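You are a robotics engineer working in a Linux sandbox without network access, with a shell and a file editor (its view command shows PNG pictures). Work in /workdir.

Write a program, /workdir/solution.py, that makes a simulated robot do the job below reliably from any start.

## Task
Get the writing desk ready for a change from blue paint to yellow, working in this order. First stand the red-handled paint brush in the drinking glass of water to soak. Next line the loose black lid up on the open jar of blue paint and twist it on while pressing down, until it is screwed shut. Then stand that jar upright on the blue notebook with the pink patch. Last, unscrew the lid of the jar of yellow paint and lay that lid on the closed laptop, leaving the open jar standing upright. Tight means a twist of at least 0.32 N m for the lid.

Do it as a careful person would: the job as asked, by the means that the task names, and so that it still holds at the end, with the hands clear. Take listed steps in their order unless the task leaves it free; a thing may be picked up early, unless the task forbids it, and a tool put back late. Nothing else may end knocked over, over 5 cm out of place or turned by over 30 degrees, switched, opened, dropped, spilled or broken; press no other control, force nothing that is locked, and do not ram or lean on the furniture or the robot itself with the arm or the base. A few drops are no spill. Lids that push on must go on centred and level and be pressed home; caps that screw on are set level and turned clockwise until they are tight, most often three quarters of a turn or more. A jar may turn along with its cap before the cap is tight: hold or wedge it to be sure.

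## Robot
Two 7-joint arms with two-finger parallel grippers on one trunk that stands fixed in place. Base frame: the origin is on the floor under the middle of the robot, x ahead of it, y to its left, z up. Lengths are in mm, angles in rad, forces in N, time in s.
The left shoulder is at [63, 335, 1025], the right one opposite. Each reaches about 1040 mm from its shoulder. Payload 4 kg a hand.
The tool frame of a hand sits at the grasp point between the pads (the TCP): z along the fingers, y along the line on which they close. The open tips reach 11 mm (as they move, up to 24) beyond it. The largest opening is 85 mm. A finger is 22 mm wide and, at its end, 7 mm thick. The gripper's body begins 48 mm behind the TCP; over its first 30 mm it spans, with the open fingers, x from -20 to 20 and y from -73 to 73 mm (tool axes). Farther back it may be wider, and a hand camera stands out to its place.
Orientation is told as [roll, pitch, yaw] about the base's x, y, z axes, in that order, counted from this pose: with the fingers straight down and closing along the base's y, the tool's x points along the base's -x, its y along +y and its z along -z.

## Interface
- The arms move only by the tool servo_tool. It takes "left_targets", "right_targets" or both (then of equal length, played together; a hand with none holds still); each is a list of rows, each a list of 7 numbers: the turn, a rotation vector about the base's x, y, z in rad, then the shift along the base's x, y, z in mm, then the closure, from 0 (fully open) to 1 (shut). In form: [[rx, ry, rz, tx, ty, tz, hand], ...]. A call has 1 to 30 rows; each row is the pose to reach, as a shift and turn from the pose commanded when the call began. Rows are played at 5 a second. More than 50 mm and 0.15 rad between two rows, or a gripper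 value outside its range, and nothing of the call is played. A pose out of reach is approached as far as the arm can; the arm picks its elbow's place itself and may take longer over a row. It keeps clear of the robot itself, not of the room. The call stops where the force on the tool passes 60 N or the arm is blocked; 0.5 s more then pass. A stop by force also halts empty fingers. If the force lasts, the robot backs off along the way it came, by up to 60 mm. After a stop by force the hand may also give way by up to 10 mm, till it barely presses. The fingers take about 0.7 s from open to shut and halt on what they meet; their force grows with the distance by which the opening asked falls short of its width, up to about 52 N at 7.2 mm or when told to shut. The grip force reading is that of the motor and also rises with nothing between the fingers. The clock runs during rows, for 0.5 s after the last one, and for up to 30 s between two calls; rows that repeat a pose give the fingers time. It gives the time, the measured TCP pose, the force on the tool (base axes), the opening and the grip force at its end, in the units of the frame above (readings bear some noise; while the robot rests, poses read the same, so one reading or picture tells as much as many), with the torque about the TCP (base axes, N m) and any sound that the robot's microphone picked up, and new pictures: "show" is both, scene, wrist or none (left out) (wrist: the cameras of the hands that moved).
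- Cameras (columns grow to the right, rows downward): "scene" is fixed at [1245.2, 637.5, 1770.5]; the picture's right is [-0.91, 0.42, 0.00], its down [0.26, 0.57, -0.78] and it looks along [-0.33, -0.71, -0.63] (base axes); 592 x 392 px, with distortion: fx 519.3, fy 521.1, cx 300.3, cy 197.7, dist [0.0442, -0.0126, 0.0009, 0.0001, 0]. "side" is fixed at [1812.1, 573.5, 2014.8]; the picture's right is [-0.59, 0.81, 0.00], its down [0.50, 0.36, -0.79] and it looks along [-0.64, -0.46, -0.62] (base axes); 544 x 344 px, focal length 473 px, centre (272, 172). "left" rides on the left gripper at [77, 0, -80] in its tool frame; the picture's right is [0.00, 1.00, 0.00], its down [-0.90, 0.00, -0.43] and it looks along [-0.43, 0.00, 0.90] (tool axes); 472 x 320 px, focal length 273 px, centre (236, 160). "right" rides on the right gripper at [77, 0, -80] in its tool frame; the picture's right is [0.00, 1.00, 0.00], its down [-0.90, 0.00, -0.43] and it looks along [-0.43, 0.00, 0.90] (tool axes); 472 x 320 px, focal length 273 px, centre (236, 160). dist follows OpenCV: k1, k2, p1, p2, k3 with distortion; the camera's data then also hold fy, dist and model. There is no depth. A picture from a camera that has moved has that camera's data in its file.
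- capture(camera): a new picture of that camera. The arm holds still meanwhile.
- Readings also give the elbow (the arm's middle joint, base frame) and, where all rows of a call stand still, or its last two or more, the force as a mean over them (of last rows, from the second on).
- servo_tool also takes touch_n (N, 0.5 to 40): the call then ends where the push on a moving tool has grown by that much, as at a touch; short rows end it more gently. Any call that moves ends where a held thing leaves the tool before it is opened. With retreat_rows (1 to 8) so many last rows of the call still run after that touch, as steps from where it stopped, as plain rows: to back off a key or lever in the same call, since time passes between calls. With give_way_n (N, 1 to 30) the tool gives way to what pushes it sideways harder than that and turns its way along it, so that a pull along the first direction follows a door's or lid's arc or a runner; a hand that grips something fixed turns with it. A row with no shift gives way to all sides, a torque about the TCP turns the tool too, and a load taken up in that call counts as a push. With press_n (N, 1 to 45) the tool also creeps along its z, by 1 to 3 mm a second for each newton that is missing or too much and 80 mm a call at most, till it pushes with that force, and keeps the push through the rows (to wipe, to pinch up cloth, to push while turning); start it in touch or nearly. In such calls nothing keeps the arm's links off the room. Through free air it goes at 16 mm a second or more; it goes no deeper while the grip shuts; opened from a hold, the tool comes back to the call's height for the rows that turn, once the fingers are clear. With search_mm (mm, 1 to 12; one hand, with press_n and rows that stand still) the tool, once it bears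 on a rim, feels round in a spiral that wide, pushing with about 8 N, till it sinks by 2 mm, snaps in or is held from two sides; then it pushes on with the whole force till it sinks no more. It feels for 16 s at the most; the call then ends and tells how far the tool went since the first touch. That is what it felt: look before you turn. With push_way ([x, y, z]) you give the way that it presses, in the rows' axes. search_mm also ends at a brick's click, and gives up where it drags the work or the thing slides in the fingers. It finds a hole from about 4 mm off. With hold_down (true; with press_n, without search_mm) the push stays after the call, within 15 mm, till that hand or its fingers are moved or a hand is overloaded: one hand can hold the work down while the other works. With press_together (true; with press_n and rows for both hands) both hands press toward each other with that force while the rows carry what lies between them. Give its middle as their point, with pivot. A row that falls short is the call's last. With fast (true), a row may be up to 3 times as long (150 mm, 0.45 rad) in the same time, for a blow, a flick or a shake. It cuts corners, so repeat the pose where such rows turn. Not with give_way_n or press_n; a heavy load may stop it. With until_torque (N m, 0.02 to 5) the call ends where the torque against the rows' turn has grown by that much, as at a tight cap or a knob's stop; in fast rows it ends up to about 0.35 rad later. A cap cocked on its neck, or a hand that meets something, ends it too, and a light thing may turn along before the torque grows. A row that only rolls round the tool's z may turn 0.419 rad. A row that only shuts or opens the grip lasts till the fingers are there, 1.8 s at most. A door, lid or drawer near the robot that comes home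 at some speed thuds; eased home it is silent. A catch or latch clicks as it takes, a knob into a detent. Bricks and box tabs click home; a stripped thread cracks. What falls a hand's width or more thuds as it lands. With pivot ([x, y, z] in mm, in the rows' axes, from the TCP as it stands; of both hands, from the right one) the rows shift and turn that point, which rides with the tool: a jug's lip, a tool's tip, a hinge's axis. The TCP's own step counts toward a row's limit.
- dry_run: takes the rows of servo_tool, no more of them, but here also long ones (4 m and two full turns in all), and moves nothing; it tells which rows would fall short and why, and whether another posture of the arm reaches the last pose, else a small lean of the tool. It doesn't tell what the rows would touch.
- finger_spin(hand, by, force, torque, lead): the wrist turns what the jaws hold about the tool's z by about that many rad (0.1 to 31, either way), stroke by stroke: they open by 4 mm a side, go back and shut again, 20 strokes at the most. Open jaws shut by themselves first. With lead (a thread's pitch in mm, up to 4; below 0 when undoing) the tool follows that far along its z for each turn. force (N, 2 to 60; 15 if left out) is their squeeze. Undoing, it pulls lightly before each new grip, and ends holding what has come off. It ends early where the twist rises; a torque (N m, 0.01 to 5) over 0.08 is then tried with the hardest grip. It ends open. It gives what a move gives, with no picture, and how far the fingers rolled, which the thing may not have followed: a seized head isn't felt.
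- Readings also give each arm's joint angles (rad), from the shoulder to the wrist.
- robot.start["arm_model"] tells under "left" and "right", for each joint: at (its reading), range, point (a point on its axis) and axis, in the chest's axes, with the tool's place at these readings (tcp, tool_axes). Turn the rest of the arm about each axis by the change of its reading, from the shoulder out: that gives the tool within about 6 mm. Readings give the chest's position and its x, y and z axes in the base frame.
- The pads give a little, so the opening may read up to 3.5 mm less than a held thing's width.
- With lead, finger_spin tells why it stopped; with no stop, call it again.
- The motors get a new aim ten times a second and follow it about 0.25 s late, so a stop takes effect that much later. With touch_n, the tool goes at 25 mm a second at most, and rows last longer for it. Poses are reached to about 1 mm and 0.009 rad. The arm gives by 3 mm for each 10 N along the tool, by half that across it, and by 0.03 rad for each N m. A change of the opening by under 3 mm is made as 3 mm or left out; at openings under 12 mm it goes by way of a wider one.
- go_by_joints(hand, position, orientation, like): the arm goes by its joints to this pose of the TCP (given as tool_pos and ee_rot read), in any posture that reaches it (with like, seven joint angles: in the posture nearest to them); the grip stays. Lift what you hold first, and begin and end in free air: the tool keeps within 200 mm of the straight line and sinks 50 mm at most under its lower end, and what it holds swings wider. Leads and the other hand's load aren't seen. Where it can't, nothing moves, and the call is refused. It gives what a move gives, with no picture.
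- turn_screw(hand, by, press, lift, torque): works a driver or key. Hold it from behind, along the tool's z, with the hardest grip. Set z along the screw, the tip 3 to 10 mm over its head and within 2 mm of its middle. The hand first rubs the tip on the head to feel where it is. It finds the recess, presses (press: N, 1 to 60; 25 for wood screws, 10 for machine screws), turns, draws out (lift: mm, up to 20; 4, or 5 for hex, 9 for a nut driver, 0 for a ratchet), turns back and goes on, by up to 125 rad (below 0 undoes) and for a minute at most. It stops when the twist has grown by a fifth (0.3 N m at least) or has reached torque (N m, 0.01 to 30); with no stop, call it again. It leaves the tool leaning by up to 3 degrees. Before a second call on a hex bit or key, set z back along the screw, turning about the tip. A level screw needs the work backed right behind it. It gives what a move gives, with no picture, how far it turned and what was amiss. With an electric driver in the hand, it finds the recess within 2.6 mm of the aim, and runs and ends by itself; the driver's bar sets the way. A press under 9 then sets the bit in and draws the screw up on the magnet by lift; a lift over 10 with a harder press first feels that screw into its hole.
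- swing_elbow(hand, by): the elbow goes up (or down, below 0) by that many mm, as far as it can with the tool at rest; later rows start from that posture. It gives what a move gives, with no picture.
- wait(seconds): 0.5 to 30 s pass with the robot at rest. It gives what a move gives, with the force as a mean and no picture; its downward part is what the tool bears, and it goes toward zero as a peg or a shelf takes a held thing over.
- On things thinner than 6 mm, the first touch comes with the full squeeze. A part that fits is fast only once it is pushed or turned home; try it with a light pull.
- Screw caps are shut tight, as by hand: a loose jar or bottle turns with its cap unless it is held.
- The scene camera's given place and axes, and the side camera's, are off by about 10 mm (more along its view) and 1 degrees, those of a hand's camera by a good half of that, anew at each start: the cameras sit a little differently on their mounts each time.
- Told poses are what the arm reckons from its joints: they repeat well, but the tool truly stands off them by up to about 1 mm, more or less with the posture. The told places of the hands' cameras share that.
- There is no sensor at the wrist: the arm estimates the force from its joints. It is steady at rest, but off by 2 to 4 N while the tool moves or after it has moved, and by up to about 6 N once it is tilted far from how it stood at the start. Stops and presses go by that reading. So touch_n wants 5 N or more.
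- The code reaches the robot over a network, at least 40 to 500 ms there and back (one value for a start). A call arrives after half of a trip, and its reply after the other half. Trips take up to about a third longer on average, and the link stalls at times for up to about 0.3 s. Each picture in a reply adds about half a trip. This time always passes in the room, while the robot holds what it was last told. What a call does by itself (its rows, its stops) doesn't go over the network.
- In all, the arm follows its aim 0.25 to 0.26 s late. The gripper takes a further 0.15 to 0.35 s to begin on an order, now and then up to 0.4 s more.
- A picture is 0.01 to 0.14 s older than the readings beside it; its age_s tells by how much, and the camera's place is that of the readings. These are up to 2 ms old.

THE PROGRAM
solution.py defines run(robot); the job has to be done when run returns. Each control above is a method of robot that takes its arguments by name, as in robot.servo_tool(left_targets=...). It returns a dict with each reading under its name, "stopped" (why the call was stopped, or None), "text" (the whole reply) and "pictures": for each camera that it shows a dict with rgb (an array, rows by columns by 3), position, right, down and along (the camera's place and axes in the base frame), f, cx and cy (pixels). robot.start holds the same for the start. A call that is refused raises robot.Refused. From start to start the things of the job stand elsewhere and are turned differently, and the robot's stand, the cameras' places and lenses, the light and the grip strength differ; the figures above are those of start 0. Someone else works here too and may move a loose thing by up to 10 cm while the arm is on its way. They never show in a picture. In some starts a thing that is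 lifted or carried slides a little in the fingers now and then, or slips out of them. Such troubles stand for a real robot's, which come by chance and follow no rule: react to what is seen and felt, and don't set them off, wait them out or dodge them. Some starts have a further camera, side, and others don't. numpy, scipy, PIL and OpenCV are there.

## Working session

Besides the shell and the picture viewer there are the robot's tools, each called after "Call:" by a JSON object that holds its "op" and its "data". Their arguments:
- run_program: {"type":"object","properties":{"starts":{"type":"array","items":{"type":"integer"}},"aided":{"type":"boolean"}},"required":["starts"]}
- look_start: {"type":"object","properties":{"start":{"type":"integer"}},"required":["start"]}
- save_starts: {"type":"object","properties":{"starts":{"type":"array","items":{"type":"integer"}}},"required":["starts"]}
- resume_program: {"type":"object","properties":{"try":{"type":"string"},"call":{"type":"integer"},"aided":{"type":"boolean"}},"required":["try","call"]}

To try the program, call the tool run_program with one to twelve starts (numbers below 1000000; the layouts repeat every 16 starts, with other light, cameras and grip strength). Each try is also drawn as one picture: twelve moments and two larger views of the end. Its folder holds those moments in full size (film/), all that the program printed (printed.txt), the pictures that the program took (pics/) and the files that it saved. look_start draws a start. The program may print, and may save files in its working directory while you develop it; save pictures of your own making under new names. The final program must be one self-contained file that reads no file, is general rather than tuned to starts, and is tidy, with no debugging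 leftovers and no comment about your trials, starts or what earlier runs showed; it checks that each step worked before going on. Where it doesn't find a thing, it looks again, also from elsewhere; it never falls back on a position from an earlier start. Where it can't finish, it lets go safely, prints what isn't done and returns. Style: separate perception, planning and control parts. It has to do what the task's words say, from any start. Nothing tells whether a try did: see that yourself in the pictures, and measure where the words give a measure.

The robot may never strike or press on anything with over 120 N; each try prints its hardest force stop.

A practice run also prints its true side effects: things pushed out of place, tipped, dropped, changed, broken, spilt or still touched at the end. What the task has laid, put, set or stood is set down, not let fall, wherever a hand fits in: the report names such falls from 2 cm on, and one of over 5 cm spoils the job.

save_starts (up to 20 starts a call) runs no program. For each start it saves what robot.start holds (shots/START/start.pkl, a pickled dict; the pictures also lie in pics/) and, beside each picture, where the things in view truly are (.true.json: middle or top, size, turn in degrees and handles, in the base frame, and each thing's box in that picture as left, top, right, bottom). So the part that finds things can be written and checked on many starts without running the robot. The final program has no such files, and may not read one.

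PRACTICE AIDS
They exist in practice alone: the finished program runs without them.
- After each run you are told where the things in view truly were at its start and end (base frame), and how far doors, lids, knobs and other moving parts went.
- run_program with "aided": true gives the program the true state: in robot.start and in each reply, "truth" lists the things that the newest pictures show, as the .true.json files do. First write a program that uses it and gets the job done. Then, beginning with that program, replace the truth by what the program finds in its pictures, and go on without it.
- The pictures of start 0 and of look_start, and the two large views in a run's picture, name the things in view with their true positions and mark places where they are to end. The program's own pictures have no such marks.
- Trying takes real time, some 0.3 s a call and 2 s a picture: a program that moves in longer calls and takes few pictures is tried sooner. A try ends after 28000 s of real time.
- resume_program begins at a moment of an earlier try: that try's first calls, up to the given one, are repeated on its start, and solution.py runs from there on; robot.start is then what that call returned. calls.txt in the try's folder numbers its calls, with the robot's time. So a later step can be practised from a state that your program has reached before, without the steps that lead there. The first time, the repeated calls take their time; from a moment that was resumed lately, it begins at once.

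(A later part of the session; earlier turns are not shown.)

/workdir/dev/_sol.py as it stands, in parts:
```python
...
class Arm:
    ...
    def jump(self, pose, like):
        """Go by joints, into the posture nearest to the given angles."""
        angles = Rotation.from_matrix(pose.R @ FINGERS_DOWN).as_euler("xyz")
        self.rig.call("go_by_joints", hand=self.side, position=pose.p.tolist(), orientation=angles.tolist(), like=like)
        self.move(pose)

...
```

```bash
cd /workdir/dev; cat src/p3_planning.py
```

```text
# ======================================================================================
# Planning: clearance, grips, routes and the place where a jar is worked on
# ======================================================================================

SHOULDERS = {"left": np.array([63.0, 335.0, 1025.0]), "right": np.array([63.0, -335.0, 1025.0])}
UPPER_ARM, FOREARM, WRIST_TO_TOOL = 420.8, 314.4, 309.3
ARM_SPAN = 270.0, 726.0  # from shoulder to wrist
STEEPEST = 73.5 * DEG  # a steeper upper arm would bring the elbow near the plant that hangs over it
HEADINGS = np.arange(-130, 111, 5) * DEG  # those that the right wrist turns to
AMPLE = 20.0  # more clearance than this makes no difference
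STANDOFF = 90.0  # a hand takes its last look from so far behind a grip
JAR_OPENING, LID_OPENING, BRUSH_OPENING, REGRIP_OPENING = 78.0, 66.0, 36.0, 61.0
BRUSH_GRIP, BRUSH_LEAN = 55.0, 15 * DEG  # where it is held, from its middle; how it leans into the glass
BRUSH_HOVER = 140.0  # from so high up it is let down into the glass
SAG = 21.0  # a load may slide so far down in the fingers before that is felt
CRUISING = {MAT_Z: 773.0, NOTEBOOK_Z: 796.0, LAPTOP_Z: 802.0}  # at these heights a load comes onto each top
CELL, HEIGHTS = 14.0, [*CRUISING.values(), 862.0, 918.0]  # the lattice on which things are carried

BULK = {"lid": (LID_RADIUS, LID_HEIGHT), "glass": (GLASS_RADIUS + 2, GLASS_HEIGHT + 2),  # radius and height
        "blue_jar": (JAR_RADIUS, CAPPED_HEIGHT), "yellow_jar": (JAR_RADIUS, CAPPED_HEIGHT)}

# Low and high corners (along, deep, height) in the desk's frame, with room to spare
DESK_TOP = [(0, 0, 600), (1400, 440, MAT_Z)]
FURNITURE = [[(-5, 235, 700), (255, 440, 810)],  # tray
             [(-10, 260, 700), (120, 440, 1400)],  # lamp's arm
             [(0, 215, 1095), (240, 440, 1400)],  # lamp's head
             [(-400, 412, 700), (1400, 600, 1800)],  # wall, with what hangs on it
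             [(-400, 352, 1095), (1400, 600, 1800)],  # shelves
             [(-600, -120, 600), (-120, 600, 1070)],  # window sill and plants
             [(950, 0, 700), (1400, 440, 920)],  # far end of the desk
             [(370, -590, 400), (870, -395, 950)]]  # chair's back


def reachable(side, poses):
    wrist = poses.backed(WRIST_TO_TOOL).p - SHOULDERS[side]
    span = length(wrist)
    bend = np.arccos(np.clip((UPPER_ARM ** 2 + span ** 2 - FOREARM ** 2) / (2 * UPPER_ARM * span), -1, 1))
    return (span > ARM_SPAN[0]) & (span < ARM_SPAN[1]) & (np.arcsin(wrist[..., 2] / span) + bend < STEEPEST)


def rings(middles, radius):
    return (middles[:, None] + radius * level(np.arange(12) * 30 * DEG)).reshape(-1, 3)


@lru_cache(maxsize=None)
def hand_points(opening):
    """Points on the outside of hand and wrist, in the tool's frame."""
    points = [rings(-np.arange(95, 200, 26)[:, None] * UP, 40), rings(-np.arange(230, 370, 33)[:, None] * UP, 50)]
    for low, high in hand_boxes(opening):
        steps = (np.linspace(a, b, 2 + int((b - a) / 24)) for a, b in zip(low, high))
        points.append(np.stack(np.meshgrid(*steps), -1).reshape(-1, 3))
    return np.concatenate(points)


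def outline_of(name, foot):
    """Points on the outside of a round thing."""
    radius, height = BULK[name]
    return rings(foot + np.linspace(0, height, 2 + int(height / 30))[:, None] * UP, radius)


def clouds_in(frame, poses, points):
    """Points that ride with the tool, in a frame's coordinates: by pose, axis and point."""
    maps = np.concatenate([frame.R.T @ poses.R, frame.to_own(poses.p)[..., None]], -1).reshape(-1, 4)
    return (np.float32(maps) @ np.float32(np.c_[points, np.ones(len(points))]).T).reshape(-1, 3, len(points))


def gaps_from(clouds, boxes, rounded):
    """How near each cloud of points comes to some boxes, or to the upright cylinders that fill them."""
    gaps = np.full(len(clouds), 2 * AMPLE)
    spans = (clouds.min(2), clouds.max(2)), (clouds.min(0).T, clouds.max(0).T)
    for low, high in np.float32(boxes):
        near, which = (np.all((most > low - 2 * AMPLE) & (least < high + 2 * AMPLE), -1) for least, most in spans)
        offsets, half = abs(clouds[near].compress(which, 2) - (low + high)[:, None] / 2), (high - low)[:, None] / 2
        if rounded:
            offsets, half = np.stack([np.sqrt(np.square(offsets[:, :2]).sum(1)), offsets[:, 2]], 1), half[1:]
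        beyond = offsets - half
        distances = np.sqrt(np.square(beyond.clip(0)).sum(1)) + np.minimum(beyond.max(1), 0)
        gaps[near] = np.minimum(gaps[near], distances.min(1, initial=np.inf))
    return gaps


class Obstacles:
    """What a hand and its load keep clear of. Tops that things rest on may be come close to."""

    MARGIN, TOP_MARGIN = 5.0, 1.5

    def __init__(self, world, without=(), hand=None):
        self.desk, self.margin = world.desk, self.MARGIN + world.doubt
        desk = Frame(at_height(world.desk.corner, 0), np.stack([world.desk.along, level(world.desk.inward), UP], -1))
        self.tops, self.blocks, posts = [(desk, [DESK_TOP], False)], [(desk, FURNITURE, False)], []
        for slab in (world.notebook, world.laptop):
            if slab is not None:
                half = np.array(slab.size) / 2 + self.MARGIN
                frame = Frame(slab.top, Rotation.from_rotvec(slab.heading * UP).as_matrix())
                self.tops.append((frame, [[(*-half, -30), (*half, 0)]], False))
        for name, (radius, height) in BULK.items():
            foot = getattr(world, name)
            if name not in without and foot is not None:
                posts.append((foot - (radius, radius, 0), foot + (radius, radius, height)))
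        if "brush" not in without and world.brush is not None:
            start, size = (140, 16) if world.brush.standing else (0, 8)
            posts += [(point - size, point + size) for point in world.brush.at(np.arange(start, BRUSH_LENGTH + 1, 20))]
        self.blocks.append((Frame(np.zeros(3), np.eye(3)), posts, True))
        if hand is not None:
            pose, opening = hand
            self.blocks.append((pose, np.r_[hand_boxes(opening), WRIST_BOXES], False))

    def clearance(self, poses, points):
        """The room left round points of the tool's frame at each pose; below 0 is too near."""
        def gaps(solids):
            return np.min([gaps_from(clouds_in(frame, poses, points), *shapes) for frame, *shapes in solids], 0)

        room, above = gaps(self.blocks) - self.margin, gaps(self.tops) - self.TOP_MARGIN
        return np.where(above < 0, np.minimum(above, room), np.minimum(room, AMPLE)).reshape(poses.heading.shape)

    def room(self, side, poses, points):
        """As clearance, with poses out of the arm's reach counted as blocked."""
        room, within = np.full(poses.heading.shape, -np.inf), reachable(side, poses)
        if within.any():
            room[within] = self.clearance(poses[within], points)
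        return room

    def approach_room(self, side, grips, opening, standoff=STANDOFF):
        """The least room of an open hand on its way in to each grip."""
        return np.min([self.room(side, grips.backed(back), hand_points(opening))
                       for back in np.linspace(0, standoff, 4)], 0)


def jar_grip(foot, heading, tilt):
    return Pose(foot + 37 * UP, heading, tilt)


def pinch(foot, heading, tilt, width, rise):
    """The upright through a point runs between the pads near their lowest edge, which is so much above it."""
    pose, across = Pose(foot, heading, tilt), 11 * np.minimum(1, np.asarray(tilt) / (45 * DEG))[..., None]
    rise = rise + (11 - across) * np.sin(pose.tilt)[..., None]
    return pose.shifted(across * pose.R[..., 0] + rise * UP).backed(tip_reach(width))


def lid_grip(foot, heading, tilt):
    return pinch(foot, heading, tilt, 2 * LID_RADIUS, 2.5)


def brush_grip(foot, heading, place=BRUSH_GRIP, turn=0.0, tilt=0.0):
    """A grip so far from the middle of a lying brush. Unless turned, the camera faces the handle's end."""
    spot = foot + np.asarray(place)[..., None] * level(heading)
    return pinch(spot, wrapped(heading + turn), tilt, 2 * BRUSH_RADIUS, 1.2)


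def holding_grip(foot, heading):
    """The left hand lies nearly level round a jar, with its camera hanging beyond the desk's edge."""
    return Pose(foot + 27 * UP - 8 * level(heading), heading + np.pi, -85 * DEG)


def neck_grip(foot, heading, tilt):
    return lid_grip(lid_on(foot), heading, tilt)


def glass_grip(foot, heading, tilt):
    return Pose(foot + 52 * UP, heading, tilt)


@dataclass(frozen=True)
class Handle:
    """A way for the right hand to take a round thing."""
    grip: callable
    opening: float  # on the way in
    width: float
    tilts: tuple  # the least and the most, in degrees


LID_HANDLE = Handle(lid_grip, LID_OPENING, 50.0, (0, 60))
UPRIGHT_LID_HANDLE = replace(LID_HANDLE, tilts=(0, 0))
JAR_HANDLES = Handle(jar_grip, JAR_OPENING, 58.0, (0, 60)), Handle(neck_grip, LID_OPENING, 47.0, (0, 44))
HANDLES = {"lid": [LID_HANDLE], "blue_jar": JAR_HANDLES, "yellow_jar": JAR_HANDLES,
           "glass": [Handle(glass_grip, FULL_OPENING, 72.0, (72, 80))]}


def lid_on(jar):
    """The foot of a lid that is screwed onto this jar."""
    return jar + (CAPPED_HEIGHT - LID_HEIGHT) * UP


def looking_pose(target, heading, tilt, distance):
    """The pose from which a hand's camera has the target in the middle of its picture."""
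    pose = Pose(target, heading, tilt)
    return pose.shifted(-pose.R @ (np.array([77.0, 0, -80]) + distance * np.array([-0.43, 0, 0.903])))


def parking_pose(desk):
    """The left hand waits in front of the desk, and its camera overlooks it."""
    return Pose(desk.point(590, -170, 1030), desk.inward + 158 * DEG, -55 * DEG)


def travel_stops(start, goal, desk):
    """Knots by way of which a hand may travel: the two ends, places beside them, and a scatter between."""
    shifts = np.array([rise * UP + along * desk.along + deep * level(desk.inward) for rise in (0, 45, 120)
                       for along, deep in ((0, 0), (-70, 0), (70, 0), (0, -70), (0, 35), (0, -160))])
    beside = [end.shifted(shifts[1:]).knot for end in (start, goal)]
    random = np.random.default_rng(0)
    shares = random.uniform(-0.3, 1.3, (150, 3)).clip(0, 1)[:, [0, 0, 0, 1, 2]]
    scatter = start.knot + shares * (goal.knot - start.knot) + random.uniform(-130, 130, (150, 5)) * (1, 1, 1, 0, 0)
    return np.vstack([start.knot, goal.knot, *beside, scatter])


def leg_costs(knots, desk, load):
    """Rates the legs between all knots by their lengths. A load is best kept low and well over the desk."""
    runs = knots[None] - knots[:, None]
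    lengths = 30 + length(runs * (1, 1, 1, 150, 150))
    if load is None:
        return lengths
    clouds = pose_at(knots[:, None] + np.array([0.15, 0.5, 0.85])[:, None, None, None] * runs).to_base(load[::6])
    inside = np.minimum(*desk.coordinates(clouds)).min(-1)
    risks = (clouds[..., 2].mean(-1) - MAT_Z).clip(0) * (0.01 + 0.15 * ramp(inside, 90, -40))
    return lengths * (1 + risks.mean(0))


def cheapest_way(costs, free):
    """The cheapest chain of free legs from node 0 to node 1, or None. Legs are checked only as needed."""
    costs, free = costs.copy(), lru_cache(maxsize=None)(free)
    for _ in range(600):
        previous, way = dijkstra(costs, indices=0, return_predecessors=True)[1], [1]
        while previous[way[0]] >= 0:
            way.insert(0, previous[way[0]])
        blocked = [leg for leg in zip(way, way[1:]) if not free(*sorted(leg))]
        if not blocked:
            return way if way[0] == 0 else None
        for a, b in blocked:
            costs[a, b] = costs[b, a] = 0
    return None


def plan_travel(side, start, goal, obstacles, points, load=None):
    """Waypoints of a short way, roomier away from its ends. Hand and load are points in the tool's frame."""
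    def room_at(poses):
        parts = [(poses, points)] if load is None else [(poses, np.r_[points, load]), (poses.shifted(-SAG * UP), load)]
        return np.stack([obstacles.clearance(*part) for part in parts], -1)

    def fit(poses):
        needed = np.min([np.minimum(room + growth * length(poses.p - end)[:, None], most) for end, room in ends], 0)
        within = reachable(side, poses) | (length(poses.p - start.p) < 25)
        return within & np.all(room_at(poses) >= needed - 0.5, -1)

    ends, stops = [(end.p, room_at(end)) for end in (start, goal)], travel_stops(start, goal, obstacles.desk)
    for growth, most in ((0.1, AMPLE), (0.05, 8.0), (0.0, 0.0))[load is not None:]:
        knots = np.r_[stops[:2], stops[2:][fit(pose_at(stops[2:]))][:80]]
        way = cheapest_way(leg_costs(knots, obstacles.desk, load),
                           lambda a, b: fit(sampled(pose_at(knots[[a, b]]), 12, 0.08)).all())
        if way:
            return pose_at(knots[way[1:]])
    raise Trouble(f"there is no free way for the {side} hand")


def free_grips(handle, foot, obstacles):
    """A few free grips, from upright to slanting, that are roomy and easy on the wrist."""
    grips = []
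    for least in range(handle.tilts[0], handle.tilts[1] + 1, 12):
        tilts = np.arange(least, min(least + 8, handle.tilts[1]) + 1, 4) * DEG
        poses = handle.grip(foot, *np.meshgrid(HEADINGS, tilts))
        room = obstacles.approach_room("right", poses, handle.opening)
        merit = np.where(room >= 0, room - 0.04 * abs(poses.heading / DEG + 10) - 0.1 * poses.tilt / DEG, -np.inf)
        if room.max() >= 0:
            grips.append(poses[peak(merit)])
    return grips


@dataclass
class Carry:
    """How a round thing is taken, and the waypoints of the hand."""
    name: str
    handle: Handle
    grip: Pose
    route: list = None


def plan_carry(world, name, cost_of, obstacles, grip=None):
    """A low way for a round thing to a good place, so that it would not fall far if it slipped.

    cost_of(feet) rates the places, inf where one will not do. The grip is chosen unless the thing
    is held already. Gives a Carry, or None.
    """
    foot = getattr(world, name)
    along, deep = world.desk.coordinates(foot)
    cells = steps_through(along, 35, 900, CELL), steps_through(deep, 34, 400, CELL)
    feet = world.desk.point(*np.meshgrid(*cells, indexing="ij"))
    feet[..., 2] = world.surface(feet)
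    costs = cost_of(feet)
    if not np.isfinite(costs).any():
        return None
    choices = [Carry(name, handle, pose) for handle in HANDLES[name]
               for pose in ([grip] if grip else free_grips(handle, foot, obstacles))]
    for height, choice in itertools.product(np.unique(np.maximum(HEIGHTS, foot[2] + 8)), choices):
        carry = search_lattice(choice, foot, obstacles, feet, costs, height)
        if carry:
            return carry
    return None


def steps_through(here, low, high, step):
    """Evenly spaced values from about low to about high, one of which is the given one."""
    return here + step * np.arange(min(0, int((low - here) / step)), max(0, int((high - here) / step)) + 1)


def search_lattice(carry, foot, obstacles, feet, costs, height):
    """The cheapest way at this height over a lattice of headings and places, or None."""
    grip, handle = carry.grip, carry.handle

    def points(height):
        sagged = foot - np.clip(height - MAT_Z - 3, 0, SAG) * UP
        load = np.r_[outline_of(carry.name, foot), outline_of(carry.name, sagged)[:12]]
        return np.r_[hand_points(handle.width), grip.to_own(load)]

    turns = steps_through(0.0, *(HEADINGS[[0, -1]] - grip.heading) * (carry.name != "glass"), 15 * DEG)
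    landed = grip.turned(turns[:, None, None], foot).shifted(feet - foot)
    goals = np.broadcast_to(np.isfinite(costs), landed.heading.shape).copy()
    goals[goals] = obstacles.room("right", landed[goals].shifted(3 * UP), points(MAT_Z)) >= 0
    goals[goals] = obstacles.approach_room("right", landed[goals], handle.opening) >= 1
    if not goals.any():
        return None
    poses = landed.shifted((height - feet[..., 2:]) * UP)
    room = np.array([obstacles.room("right", poses[turn], points(height)) for turn in range(len(turns))])
    origin = (np.argmin(abs(turns)), *peak(-apart(feet, foot)))
    room[origin] = max(room[origin], 0)
    distances, previous = shortest_ways(room, origin, (2 * CELL, CELL, CELL))
    totals = np.where(goals, distances + costs, np.inf)
    if not np.isfinite(totals.min()):
        return None
    nodes = [np.argmin(totals)]
    while previous[nodes[0]] >= 0:
        nodes.insert(0, previous[nodes[0]])
    route, low = poses[np.unravel_index(nodes, room.shape)], min(height, CRUISING[feet[peak(-totals)[1:]][2]])
    lowered = route.shifted((low - height) * UP)
    descent = max(np.flatnonzero(obstacles.room("right", lowered[:-1], points(low)) < 4), default=-1) + 1
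    return replace(carry, route=[*route[:descent + 1], *lowered[descent:]])


def shortest_ways(room, origin, spacing):
    """Distances from the origin through the free nodes of a lattice; narrow places count more."""
    index, toll = np.arange(room.size).reshape(room.shape), 1 + 4 * ramp(room.ravel(), AMPLE, 0)
    starts, ends, weights = [], [], []
    for move in ((1, 0, 0), (0, 1, 0), (0, 0, 1), (0, 1, 1), (0, 1, -1)):
        a, b = (index[tuple(slice(max(0, -d), size - max(0, d)) for d, size in zip(way, room.shape))].ravel()
                for way in (move, np.negative(move)))
        free = (room.flat[a] >= 0) & (room.flat[b] >= 0)
        starts.append(a[free])
        ends.append(b[free])
        weights.append(length(np.multiply(move, spacing)) * (toll[a] + toll[b])[free] / 2)
    links = np.concatenate(starts), np.concatenate(ends)
    graph = sparse.csr_matrix((np.concatenate(weights), links), (room.size, room.size))
    distances, previous = dijkstra(graph, False, index[tuple(origin)], return_predecessors=True)
    return distances.reshape(room.shape), previous


def slab_costs(slab, feet):
    """Rates places on a slab: well inside its outline, and the nearer to its middle the better."""
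    return np.where(slab.inset(feet) >= 42, 12 * np.maximum(0, 80 - slab.inset(feet)), np.inf)


def parking_costs(world, feet):
    """Rates places on the notebook for a lid that is in the way; the hand needs room at the brush."""
    clear = apart(feet[..., None, :], brush_points(world.brush)).min(-1) > 75
    return np.where(clear & (world.notebook.inset(feet) > 32), -2 * world.notebook.inset(feet), np.inf)


@dataclass
class Station:
    """How a jar is worked on where it stands: the left hand's grip, the right hand's tilt and sweep."""
    hold: Pose
    tilt: float
    sweep: tuple  # the lowest and the highest heading

    @property
    def span(self):
        return self.sweep[1] - self.sweep[0]


def plan_station(world, name, tilts):
    """The station with the first of the tilts that leaves a useful sweep; None if there is none."""
    jar = getattr(world, name)
    holds = holding_grip(jar, world.desk.inward + np.array([0, -12, 12, -24, 24]) * DEG)
    room = Obstacles(world, [name]).approach_room("left", holds, JAR_OPENING)
    if room.max() < 0:
        return None
    hold = holds[np.argmax(np.minimum(room, 6))]
    holder = hold, 2 * JAR_RADIUS
    if name not in world.capped and not free_grips(UPRIGHT_LID_HANDLE, world.lid, Obstacles(world, ["lid"], holder)):
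        return None
    obstacles = Obstacles(world, [name], holder)
    for tilt in tilts:
        runs, count = ndimage.label(obstacles.approach_room("right", neck_grip(jar, HEADINGS, tilt), LID_OPENING) >= 1)
        if count:
            run = HEADINGS[runs == 1 + np.argmax(np.bincount(runs)[1:])]
            run = np.sort(run[np.argsort(abs(run + 10 * DEG))[:25]])
            if run[-1] - run[0] > 38 * DEG:
                return Station(hold, tilt, (run[0], run[-1]))
    return None


def station_costs(world, name, tilts, feet):
    """Rates places near the front edge by the sweep that the right hand would have there."""
    along, deep = world.desk.coordinates(feet)
    costs = np.full(along.shape, np.inf)
    for cell in zip(*np.nonzero((deep > 58) & (deep < 88) & (along > 250) & (along < 650))):
        foreseen = replace(world, **{name: feet[cell]})
        if plan_station(foreseen, name, tilts):
            sure = plan_station(replace(foreseen, doubt=3.0), name, tilts)
            costs[cell] = 2 * (120 - sure.span / DEG) if sure else 400
    return costs


def glass_costs(world, name, feet):
    """Rates places close to the glass's own by the room that they leave for the hand at a jar."""
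    jar = getattr(world, name)
    hand = jar + 50 * unit(at_height(SHOULDERS["right"] - jar, 0))
    return np.where((apart(feet, world.glass) < 43) & (feet[..., 2] == MAT_Z), -20 * apart(feet, hand), np.inf)


def tilt_for_laptop(world):
    """The least tilt of a grip on the lid with which the right hand reaches onto the laptop."""
    feet = world.desk.grid((300, 900), (34, 400), 8, LAPTOP_Z)
    feet = feet[world.laptop.inset(feet) > 52]
    headings = heading_of(feet - SHOULDERS["right"])
    tilts = np.arange(0, 61, 6) * DEG
    return min((tilt for tilt in tilts if reachable("right", lid_grip(feet, headings, tilt)).any()), default=tilts[-1])


def regrip_costs(world, feet):
    """Rates places on the mat where the lid can be taken anew, with a grip that reaches the laptop."""
    grips = lid_grip(feet, heading_of(feet - SHOULDERS["right"]), tilt_for_laptop(world))
    room = Obstacles(world, ["lid"]).approach_room("right", grips, LID_OPENING)
    along, deep = world.desk.coordinates(feet)
    free = (room >= 8) & (along > 270) & (deep > 70) & (world.laptop.inset(feet) < -55)
    return np.where(free, -0.5 * world.laptop.inset(feet), np.inf)


def brush_points(brush):
    return brush.at(np.linspace(0, BRUSH_LENGTH, 25))


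def brush_room(obstacles, grips):
    """The room of the open hand on its way in to each grip; none where the wrist does not turn so far."""
    turnable = (grips.heading >= HEADINGS[0]) & (grips.heading <= HEADINGS[-1])
    return np.where(turnable, obstacles.approach_room("right", grips, BRUSH_OPENING), -np.inf)


def gripped_brush(brush, place, turn):
    """A lying brush once the closing fingers have swung it into line."""
    heading = brush.heading + wrapped(2 * turn) / 2
    return brush_at(brush.foot + place * (level(brush.heading) - level(heading)), heading)


def plan_brush_fetch(world, obstacles):
    """For a brush that lies awkwardly: a grip (place, turn, tilt), and the pose that lays it on the notebook."""
    brush, notebook = world.brush, world.notebook
    places, turns, tilts = np.meshgrid(np.arange(-60, 61, 20), np.add.outer([0, 180], np.arange(-45, 46, 15)) * DEG,
                                       np.arange(0, 56, 5) * DEG)
    room = brush_room(obstacles, brush_grip(brush.foot, brush.heading, places, turns, tilts))
    merit = np.where(room >= 0, room - 0.1 * abs(places) - 0.2 * (abs(wrapped(2 * turns)) + tilts) / DEG, -np.inf)
    feet = notebook.top + square_grid(60, 20).reshape(-1, 1, 3)
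    feet, headings = feet[notebook.inset(feet[:, 0]) > 40], HEADINGS[3:-3:2]
    handy = brush_room(obstacles, brush_grip(feet, headings)) - 5
    for choice in np.argsort(-merit, None)[:min(np.sum(room >= 0), 60)]:
        place, turn, tilt = places.flat[choice], turns.flat[choice], tilts.flat[choice]
        grip = brush_grip(brush.foot, brush.heading, place, turn, tilt)
        points = grip.to_own(brush_points(gripped_brush(brush, place, turn)))
        landings = brush_grip(feet, headings, place, turn - wrapped(2 * turn) / 2, tilt)
        free = np.min([handy, brush_room(obstacles, landings), obstacles.clearance(landings, points)], 0)
        if free.max() >= 0 and obstacles.clearance(grip.shifted(15 * UP), points) >= 0:
            ease = np.minimum(free, 12) + 0.05 * notebook.inset(feet) - 0.04 * abs(landings.heading / DEG + 20)
            return (place, turn, tilt), landings[peak(np.where(free >= 0, ease, -np.inf))]
    raise Trouble("the brush lies out of reach")


def soaking_pose(glass, heading, held):
    """The hand's pose with the tip of the brush (given in the tool's frame) just over the glass's floor."""
    tip = glass + (GLASS_FLOOR + 3) * UP - 5 * level(heading)
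    pose = Pose(tip, heading, np.pi / 2 - BRUSH_LEAN - np.arctan2(-held.axis[2], held.axis[0]))
    return pose.shifted(-pose.R @ held.tip)


def plan_lean(world, held, obstacles):
    """The heading toward which the brush is to lean in the glass: away from the work to come."""
    headings = np.arange(-70, 61, 5) * DEG
    poses = soaking_pose(world.glass, headings, held)
    points = np.r_[hand_points(BRUSH_OPENING), brush_points(held)]
    room = np.min([obstacles.room("right", poses.shifted(share * BRUSH_HOVER * UP), points) for share in (0, 0.5, 1)]
                  + [obstacles.approach_room("right", poses, BRUSH_OPENING)], 0)
    ends = world.glass + 90 * level(headings)
    away = sum(np.minimum(apart(ends, jar), 200) for jar in (world.blue_jar, world.yellow_jar))
    merit = np.where(room >= 0, 5 * room + away + 0.5 * np.minimum(world.desk.coordinates(ends)[1], 280), -np.inf)
    if not np.isfinite(merit.max()):
        raise Trouble("there is no room for the hand at the glass")
    return headings[np.argmax(merit - 0.2 * abs(headings / DEG + 10))]
```

```bash
cd /workdir; ls runs | tail -20; sed -n 80,100p runs/041_start4036/calls.txt | cut -c1-260; cat runs/04[234]*/printed.txt | cut -c1-300
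```

```text
033_start3144
033_start3212
033_start3246
033_start3263
034_start3127
035_start3127
036_start3127
037_start3127
038_start3127
039_start3026
040_start3026
041_start4000
041_start4017
041_start4036
041_start4053
041_start4071
041_start4089
042_start4036
043_start4071
044_start4071
80 153.8 s servo_tool
81 155.2 s servo_tool
82 156.6 s servo_tool
83 157.7 s servo_tool
84 159.9 s servo_tool
85 160.7 s servo_tool
86 161.5 s servo_tool
87 162.5 s servo_tool
88 164.0 s servo_tool
89 166.3 s servo_tool
90 167.8 s servo_tool
91 170.2 s servo_tool
92 176.1 s go_by_joints
93 177.2 s servo_tool
[-0.48  0.46 -0.66  1.42 -2.86 -1.35  2.43] [ 218.1 -420.  1403.9]
clock: 176.1
left_tool_pos: [706.7, 32.3, 1029.3]
left_ee_rot: [-0.005, -0.962, -1.162]
left_ft_force: [2.7, -1.1, -0.5]
left_ft_torque: [0.09, 0.43, -0.39]
left_grip_width: 85.1
left_gripper_force: 0.0
left_joint angles: [0.716, 1.037, 1.365, 1.367, 1.19, -1.672, 1.723]
left_elbow: [343.1, 98.1, 1234.1]
right_tool_pos: [526.2, -424.0, 1208.6]
right_ee_rot: [-1.021, 0.698, 1.794]
right_ft_force: [-2.4, 0.1, -2.8]
right_ft_torque: [-0.4, -0.63, -0.08]
right_grip_width: 85.1
right_gripper_force: 0.1
right_joint angles: [0.922, -0.457, 0.744, 2.166, -1.709, -0.469, 1.079]
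right_elbow: [-44.0, -479.0, 1404.2]
the right upper arm leant on something, up to 23 N
chest position: [0.1, 0.1, 1024.7]
chest axes: [[1.0, 0.0, -0.0001], [0.0, 1.0, -0.0001], [0.0001, 0.0001, 1.0]]
stops so far: 1
stopped (right hand): the arm was blocked (upper arm on something outside); the commanded pose is now the measured one
[664.5, -11.5, 1030.0, 1.9908582818042615, -0.9600115107028109] 85.2
[505.7, -571.0, 796.7, -0.7955886535691264, -0.001000008000048] 8.8
[664.6, -11.7, 1029.9, 1.9908582818042615, -0.9600115107028109] 85.2
[735.0, -440.5, 1088.0, -0.2587553404136337, 1.3150030597873665] 8.8
```

```bash
cd /workdir; grep -h "go_by_joints\|/jump" runs/03[123]*/trace.txt | grep " R " | cut -c1-250 | head -50; echo; for d in runs/03[123]*; do echo $d $(grep -c "stand_back/jump.* R " $d/trace.txt); done
```

```text
94 173.1 work/look_round/survey/stand_back/jump R 0  [519.8 -354.9 1029.8] h-29.8 t0.1 w85.3 F [1 0 -0] Tz [-0.03] oTz [-0.07] q [-0.1 0.4 -0.0 1.4 0.0 1.3 -0.5] 
95 173.9 work/look_round/survey/stand_back/jump/move R 1  [519.9 -355.1 1030.1] h-30.3 t-0.0 w85.3 F [-0 0 0] Tz [-0.08] oTz [-0.10] q [-0.1 0.4 -0.0 1.4 -0.0 1.3 -0.5] 
110 228.2 work/look_round/survey/stand_back/jump R 0  [520.2 -354.9 1030.3] h-29.9 t0.2 w85.2 F [-1 1 -0] Tz [-0.06] oTz [-0.03] q [-0.1 0.4 0.0 1.4 -0.0 1.3 -0.5] 
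111 229.1 work/look_round/survey/stand_back/jump/move R 1  [519.4 -355.2 1029.6] h-30.2 t-0.2 w85.2 F [-1 -1 -0] Tz [-0.11] oTz [-0.08] q [-0.1 0.4 0.0 1.4 -0.0 1.3 -0.5] 
46 109.2 work/look_round/survey/stand_back/jump R 0  [520.0 -354.5 1030.1] h-29.7 t0.0 w84.8 F [0 2 -0] Tz [-0.06] oTz [0.05] q [-0.1 0.4 0.0 1.4 -0.0 1.3 -0.5] 
47 110.0 work/look_round/survey/stand_back/jump/move R 1  [520.3 -355.4 1030.2] h-30.2 t-0.2 w84.8 F [-0 2 0] Tz [-0.09] oTz [0.06] q [-0.1 0.4 0.0 1.4 0.0 1.3 -0.5] 

runs/031_start3008 0
runs/031_start3026 0
runs/031_start3044 2
runs/031_start3061 0
runs/032_start3073 2
runs/032_start3110 0
runs/032_start3161 0
runs/032_start3178 0
runs/032_start3195 0
runs/032_start3229 0
runs/033_start3091 0
runs/033_start3127 2
runs/033_start3144 0
runs/033_start3212 0
runs/033_start3246 0
runs/033_start3263 0
```

```bash
cd /workdir; cat dev/tr.sh; Q=1 dev/tr.sh 033_start3127 28 47 | cut -c1-220; Q=1 dev/tr.sh 032_start3073 96 111 | cut -c1-220; Q=1 dev/tr.sh 031_start3044 82 95 | cut -c1-220
```

```text
#!/bin/bash
# tr.sh RUN FROM TO : compact trace without truth lines
grep -v "^      truth" /workdir/runs/$1/trace.txt | sed -n "${2:-1},${3:-999}p" | sed -e 's/work\///; s/soak_brush/SB/; s/close_blue_jar/CB/; s/open_yellow_jar/OY/; s/shelve_blue_jar/SH/; s/find_station\/fetched\///; s/stopped in row/@/; s/ (right hand)//; s/ (left hand)//; s/the force on the tool changed by as much as was asked.*/TOUCH/; s/the torque grew by the amount asked.*/TORQUE/' | if [ -z "$Q" ]; then sed -e 's/ q \[[^]]*\]//'; else cat; fi | cut -c1-${W:-230}
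27 look_round/survey/look right
28 44.8 look_round/survey/travel/move R 3  [834.6 -234.8 1081.7] h14.5 t51.9 w85.3 F [-2 -0 1] Tz [-0.11] oTz [0.27] q [-0.1 0.6 -0.3 1.3 0.1 0.4 0.1] 
29 look_round/survey/look right
   > calibrate [0.8 -0.7 8.1 -0.4 -3.8 -6.5] 2.0s
   > find_things {'yellow_jar'} glass [715.9 -434.9 761.0] blue_jar [652.8 -310.8 761.0] yellow_jar [785.7 -234.3 761.0] lid [614.6 -387.9 761.0] brush [467.5 -529.4 776.2][0.72 -0.70 0.00] nb [540.1 -538.6 772.0] lap [9
30 57.3 SB/take_brush/open_to R 2  [834.9 -235.0 1081.2] h14.6 t52.0 w36.3 F [-3 0 2] Tz [-0.13] oTz [0.27] q [-0.1 0.6 -0.3 1.3 0.1 0.4 0.1] 
31 61.4 SB/take_brush/travel/move R 17  [507.7 -566.5 887.9] h-43.9 t0.0 w36.3 F [-0 1 1] Tz [-0.02] oTz [0.30] q [-0.2 0.6 0.5 1.5 -0.3 1.0 -0.0] 
32 SB/take_brush/look right
   > find_brush_again [467.3 -531.3 776.2][0.70 -0.71 0.00] 0.1s
33 66.0 SB/take_brush/approach/move R 19 {'touch_n': 12} [505.4 -571.2 796.8] h-44.9 t-0.2 w36.3 F [1 1 2] Tz [0.08] oTz [0.29] q [-0.3 0.8 0.4 1.6 -0.4 0.8 0.0] 
34 67.6 SB/take_brush/grasp/open_to R 2  [505.4 -571.2 797.0] h-44.9 t-0.1 w8.8 g52 F [0 1 3] Tz [0.02] oTz [0.30] q [-0.3 0.8 0.4 1.6 -0.4 0.8 0.0] 
35 68.8 SB/take_brush/move R 3  [506.4 -570.2 823.2] h-45.4 t-0.1 w8.8 F [0 0 -1] Tz [-0.05] oTz [0.30] q [-0.2 0.7 0.4 1.6 -0.4 0.9 0.0] 
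36 75.6 SB/stand_brush/travel/move R 30  [661.5 -415.9 1055.9] h-35.0 t75.2 w8.8 F [-3 -0 2] Tz [0.15] oTz [0.14] q [0.9 0.6 0.9 2.1 -0.9 -0.5 0.1] 
37 79.9 SB/stand_brush/travel/move R 18  [734.0 -440.1 1087.1] h-14.9 t75.0 w8.8 F [-3 1 3] Tz [0.03] oTz [0.22] q [0.3 0.5 0.5 2.0 -0.1 -0.6 -0.2] 
38 SB/stand_brush/watch_glass/look left
   > glass_change 0.000 0.0s
   > find_held_brush [-174.9 0.0 15.9][1.00 0.00 -0.01] expected [-175.0 -0.0 21.5] 0.7s
39 84.3 SB/stand_brush/move R 5  [734.9 -452.8 1085.5] h-44.9 t74.4 w8.8 F [-3 2 2] Tz [0.19] oTz [0.22] q [0.2 0.6 0.0 1.7 -1.4 -0.9 0.9] 
40 90.5 SB/stand_brush R 28 {'touch_n': 7} [734.2 -454.7 946.0] h-44.8 t74.6 w8.8 F [-4 1 3] Tz [0.35] oTz [0.20] q [0.2 0.8 0.1 1.8 -1.2 -1.0 0.5] 
41 SB/stand_brush/watch_glass/look left
87 look_round/survey/look right
88 156.0 look_round/survey/travel/move R 11  [753.0 -389.5 1057.2] h25.3 t22.0 w85.2 F [-2 -2 0] Tz [-0.01] oTz [0.06] q [-0.5 0.9 -0.9 0.8 0.5 1.3 0.3] 
89 look_round/survey/look right
90 157.4 look_round/survey/travel/move R 3  [770.6 -298.9 1056.0] h9.7 t35.0 w85.2 F [-0 -0 -1] Tz [-0.13] oTz [0.03] q [-0.4 0.7 -0.7 1.2 0.5 0.8 -0.2] 
91 look_round/survey/look right
92 159.4 look_round/survey/travel/move R 3  [838.6 -231.3 1080.4] h14.8 t52.0 w85.2 F [0 -2 -2] Tz [-0.02] oTz [0.06] q [-0.3 0.7 -0.7 1.2 0.6 0.4 -0.3] 
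93 look_round/survey/look right
   > find_things {'yellow_jar'} glass [821.3 -356.8 761.0] blue_jar [683.0 -337.9 761.0] yellow_jar [786.5 -237.4 761.0] lid [619.3 -392.2 761.0] brush [468.6 -532.8 776.2][0.71 -0.71 0.00] nb [541.0 -542.2 772.0] lap [1
94 169.4 SB/take_brush/open_to R 2  [838.4 -229.7 1080.3] h14.9 t52.0 w35.5 F [-0 -2 -2] Tz [0.14] oTz [0.07] q [-0.3 0.7 -0.7 1.2 0.6 0.4 -0.3] 
95 173.8 SB/take_brush/travel/move R 17  [507.4 -572.0 888.3] h-45.1 t0.0 w35.5 F [-1 -0 1] Tz [-0.09] oTz [0.12] q [-0.7 0.6 -0.3 1.5 0.2 1.0 -0.4] 
96 SB/take_brush/look right
   > find_brush_again [467.1 -531.4 776.2][0.71 -0.70 0.00] 0.2s
97 178.5 SB/take_brush/approach/move R 19 {'touch_n': 12} [506.5 -570.2 797.1] h-44.8 t-0.2 w35.5 F [-0 -0 1] Tz [-0.05] oTz [0.06] q [-0.6 0.8 -0.2 1.6 0.2 0.8 -0.5] 
98 180.2 SB/take_brush/grasp/open_to R 2  [506.5 -570.3 797.3] h-44.8 t-0.2 w8.9 g51 F [-0 -0 1] Tz [-0.05] oTz [0.06] q [-0.6 0.8 -0.2 1.6 0.2 0.8 -0.5] 
99 181.4 SB/take_brush/move R 3  [506.0 -569.9 823.2] h-44.2 t0.3 w8.9 F [-0 -0 -0] Tz [-0.13] oTz [0.06] q [-0.7 0.7 -0.3 1.6 0.2 0.8 -0.5] 
100 188.9 SB/stand_brush/travel/move R 30  [735.8 -449.4 1065.8] h-26.3 t74.9 w8.9 F [1 -2 -1] Tz [-0.02] oTz [-0.02] q [0.8 0.8 1.2 2.0 0.1 -0.4 -0.8] 
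71 133.5 SB/carry/take/grasp/open_to R 2  [895.4 -425.0 799.3] h-40.2 t27.8 w58.5 g56 F [1 2 1] Tz [-0.20] oTz [0.04] q [-0.0 1.4 -0.4 0.3 -2.4 -1.2 2.3] 
72 134.3 SB/carry/take/move R 1  [895.9 -424.6 809.1] h-39.7 t27.9 w58.5 F [1 1 -2] Tz [0.11] oTz [0.00] q [-0.1 1.4 -0.4 0.3 -2.4 -1.1 2.3] 
73 135.7 SB/carry/bring R 4  [896.5 -405.0 811.0] h-40.2 t28.3 w58.5 F [2 1 0] Tz [-0.13] oTz [-0.03] q [-0.0 1.4 -0.4 0.3 -2.3 -1.2 2.3] 
74 137.2 SB/carry/bring R 4  [885.5 -375.0 809.6] h-40.2 t27.9 w58.5 F [1 0 -1] Tz [-0.09] oTz [-0.03] q [0.0 1.3 -0.4 0.4 -2.4 -1.1 2.2] 
75 138.6 SB/carry/bring R 4  [876.3 -344.4 809.7] h-39.6 t28.2 w58.5 F [2 1 -1] Tz [-0.01] oTz [-0.02] q [0.0 1.3 -0.4 0.5 -2.3 -1.1 2.1] 
76 140.0 SB/carry/bring R 4  [855.6 -325.9 811.0] h-40.2 t27.9 w58.5 F [1 1 -1] Tz [-0.07] oTz [0.01] q [0.0 1.2 -0.4 0.7 -2.3 -1.0 2.0] 
77 141.4 SB/carry/bring R 4  [846.1 -314.9 808.8] h-50.1 t27.7 w58.5 F [1 1 -1] Tz [0.03] oTz [0.03] q [0.1 1.3 -0.3 0.5 -2.3 -1.2 1.8] 
78 142.9 SB/carry/bring R 4  [826.5 -305.6 809.8] h-55.0 t28.1 w58.5 F [2 1 -3] Tz [-0.10] oTz [0.02] q [0.1 1.2 -0.3 0.6 -2.4 -1.2 1.7] 
79 144.4 SB/carry/bring R 4  [816.5 -305.2 810.0] h-69.9 t28.0 w58.5 F [2 1 -2] Tz [0.03] oTz [-0.05] q [0.2 1.4 -0.2 0.3 -2.4 -1.5 1.6] 
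80 145.8 SB/carry/bring R 4  [777.1 -306.6 811.5] h-69.9 t28.0 w58.5 F [2 0 -2] Tz [-0.20] oTz [-0.11] q [0.2 1.2 -0.3 0.7 -2.4 -1.3 1.4] 
81 147.1 SB/carry/bring R 4  [737.0 -305.6 809.5] h-69.8 t28.1 w58.5 F [0 2 -2] Tz [-0.08] oTz [-0.12] q [0.2 1.1 -0.2 1.0 -2.4 -1.2 1.3] 
82 148.5 SB/carry/bring R 4  [717.4 -285.9 810.3] h-69.9 t28.0 w58.5 F [1 1 -1] Tz [-0.09] oTz [-0.11] q [0.2 1.0 -0.2 1.1 -2.4 -1.2 1.3] 
83 149.5 SB/carry/bring R 2  [707.5 -276.4 809.3] h-70.3 t28.0 w58.5 F [1 0 -2] Tz [-0.04] oTz [-0.11] q [0.2 1.0 -0.2 1.1 -2.4 -1.2 1.2] 
84 151.1 SB/carry/touch_down/creep R 5 {'touch_n': 6} [707.5 -276.8 802.5] h-70.4 t28.0 w58.5 F [1 0 -1] Tz [0.10] oTz [-0.12] q [0.2 1.0 -0.2 1.1 -2.4 -1.1 1.2] 
```

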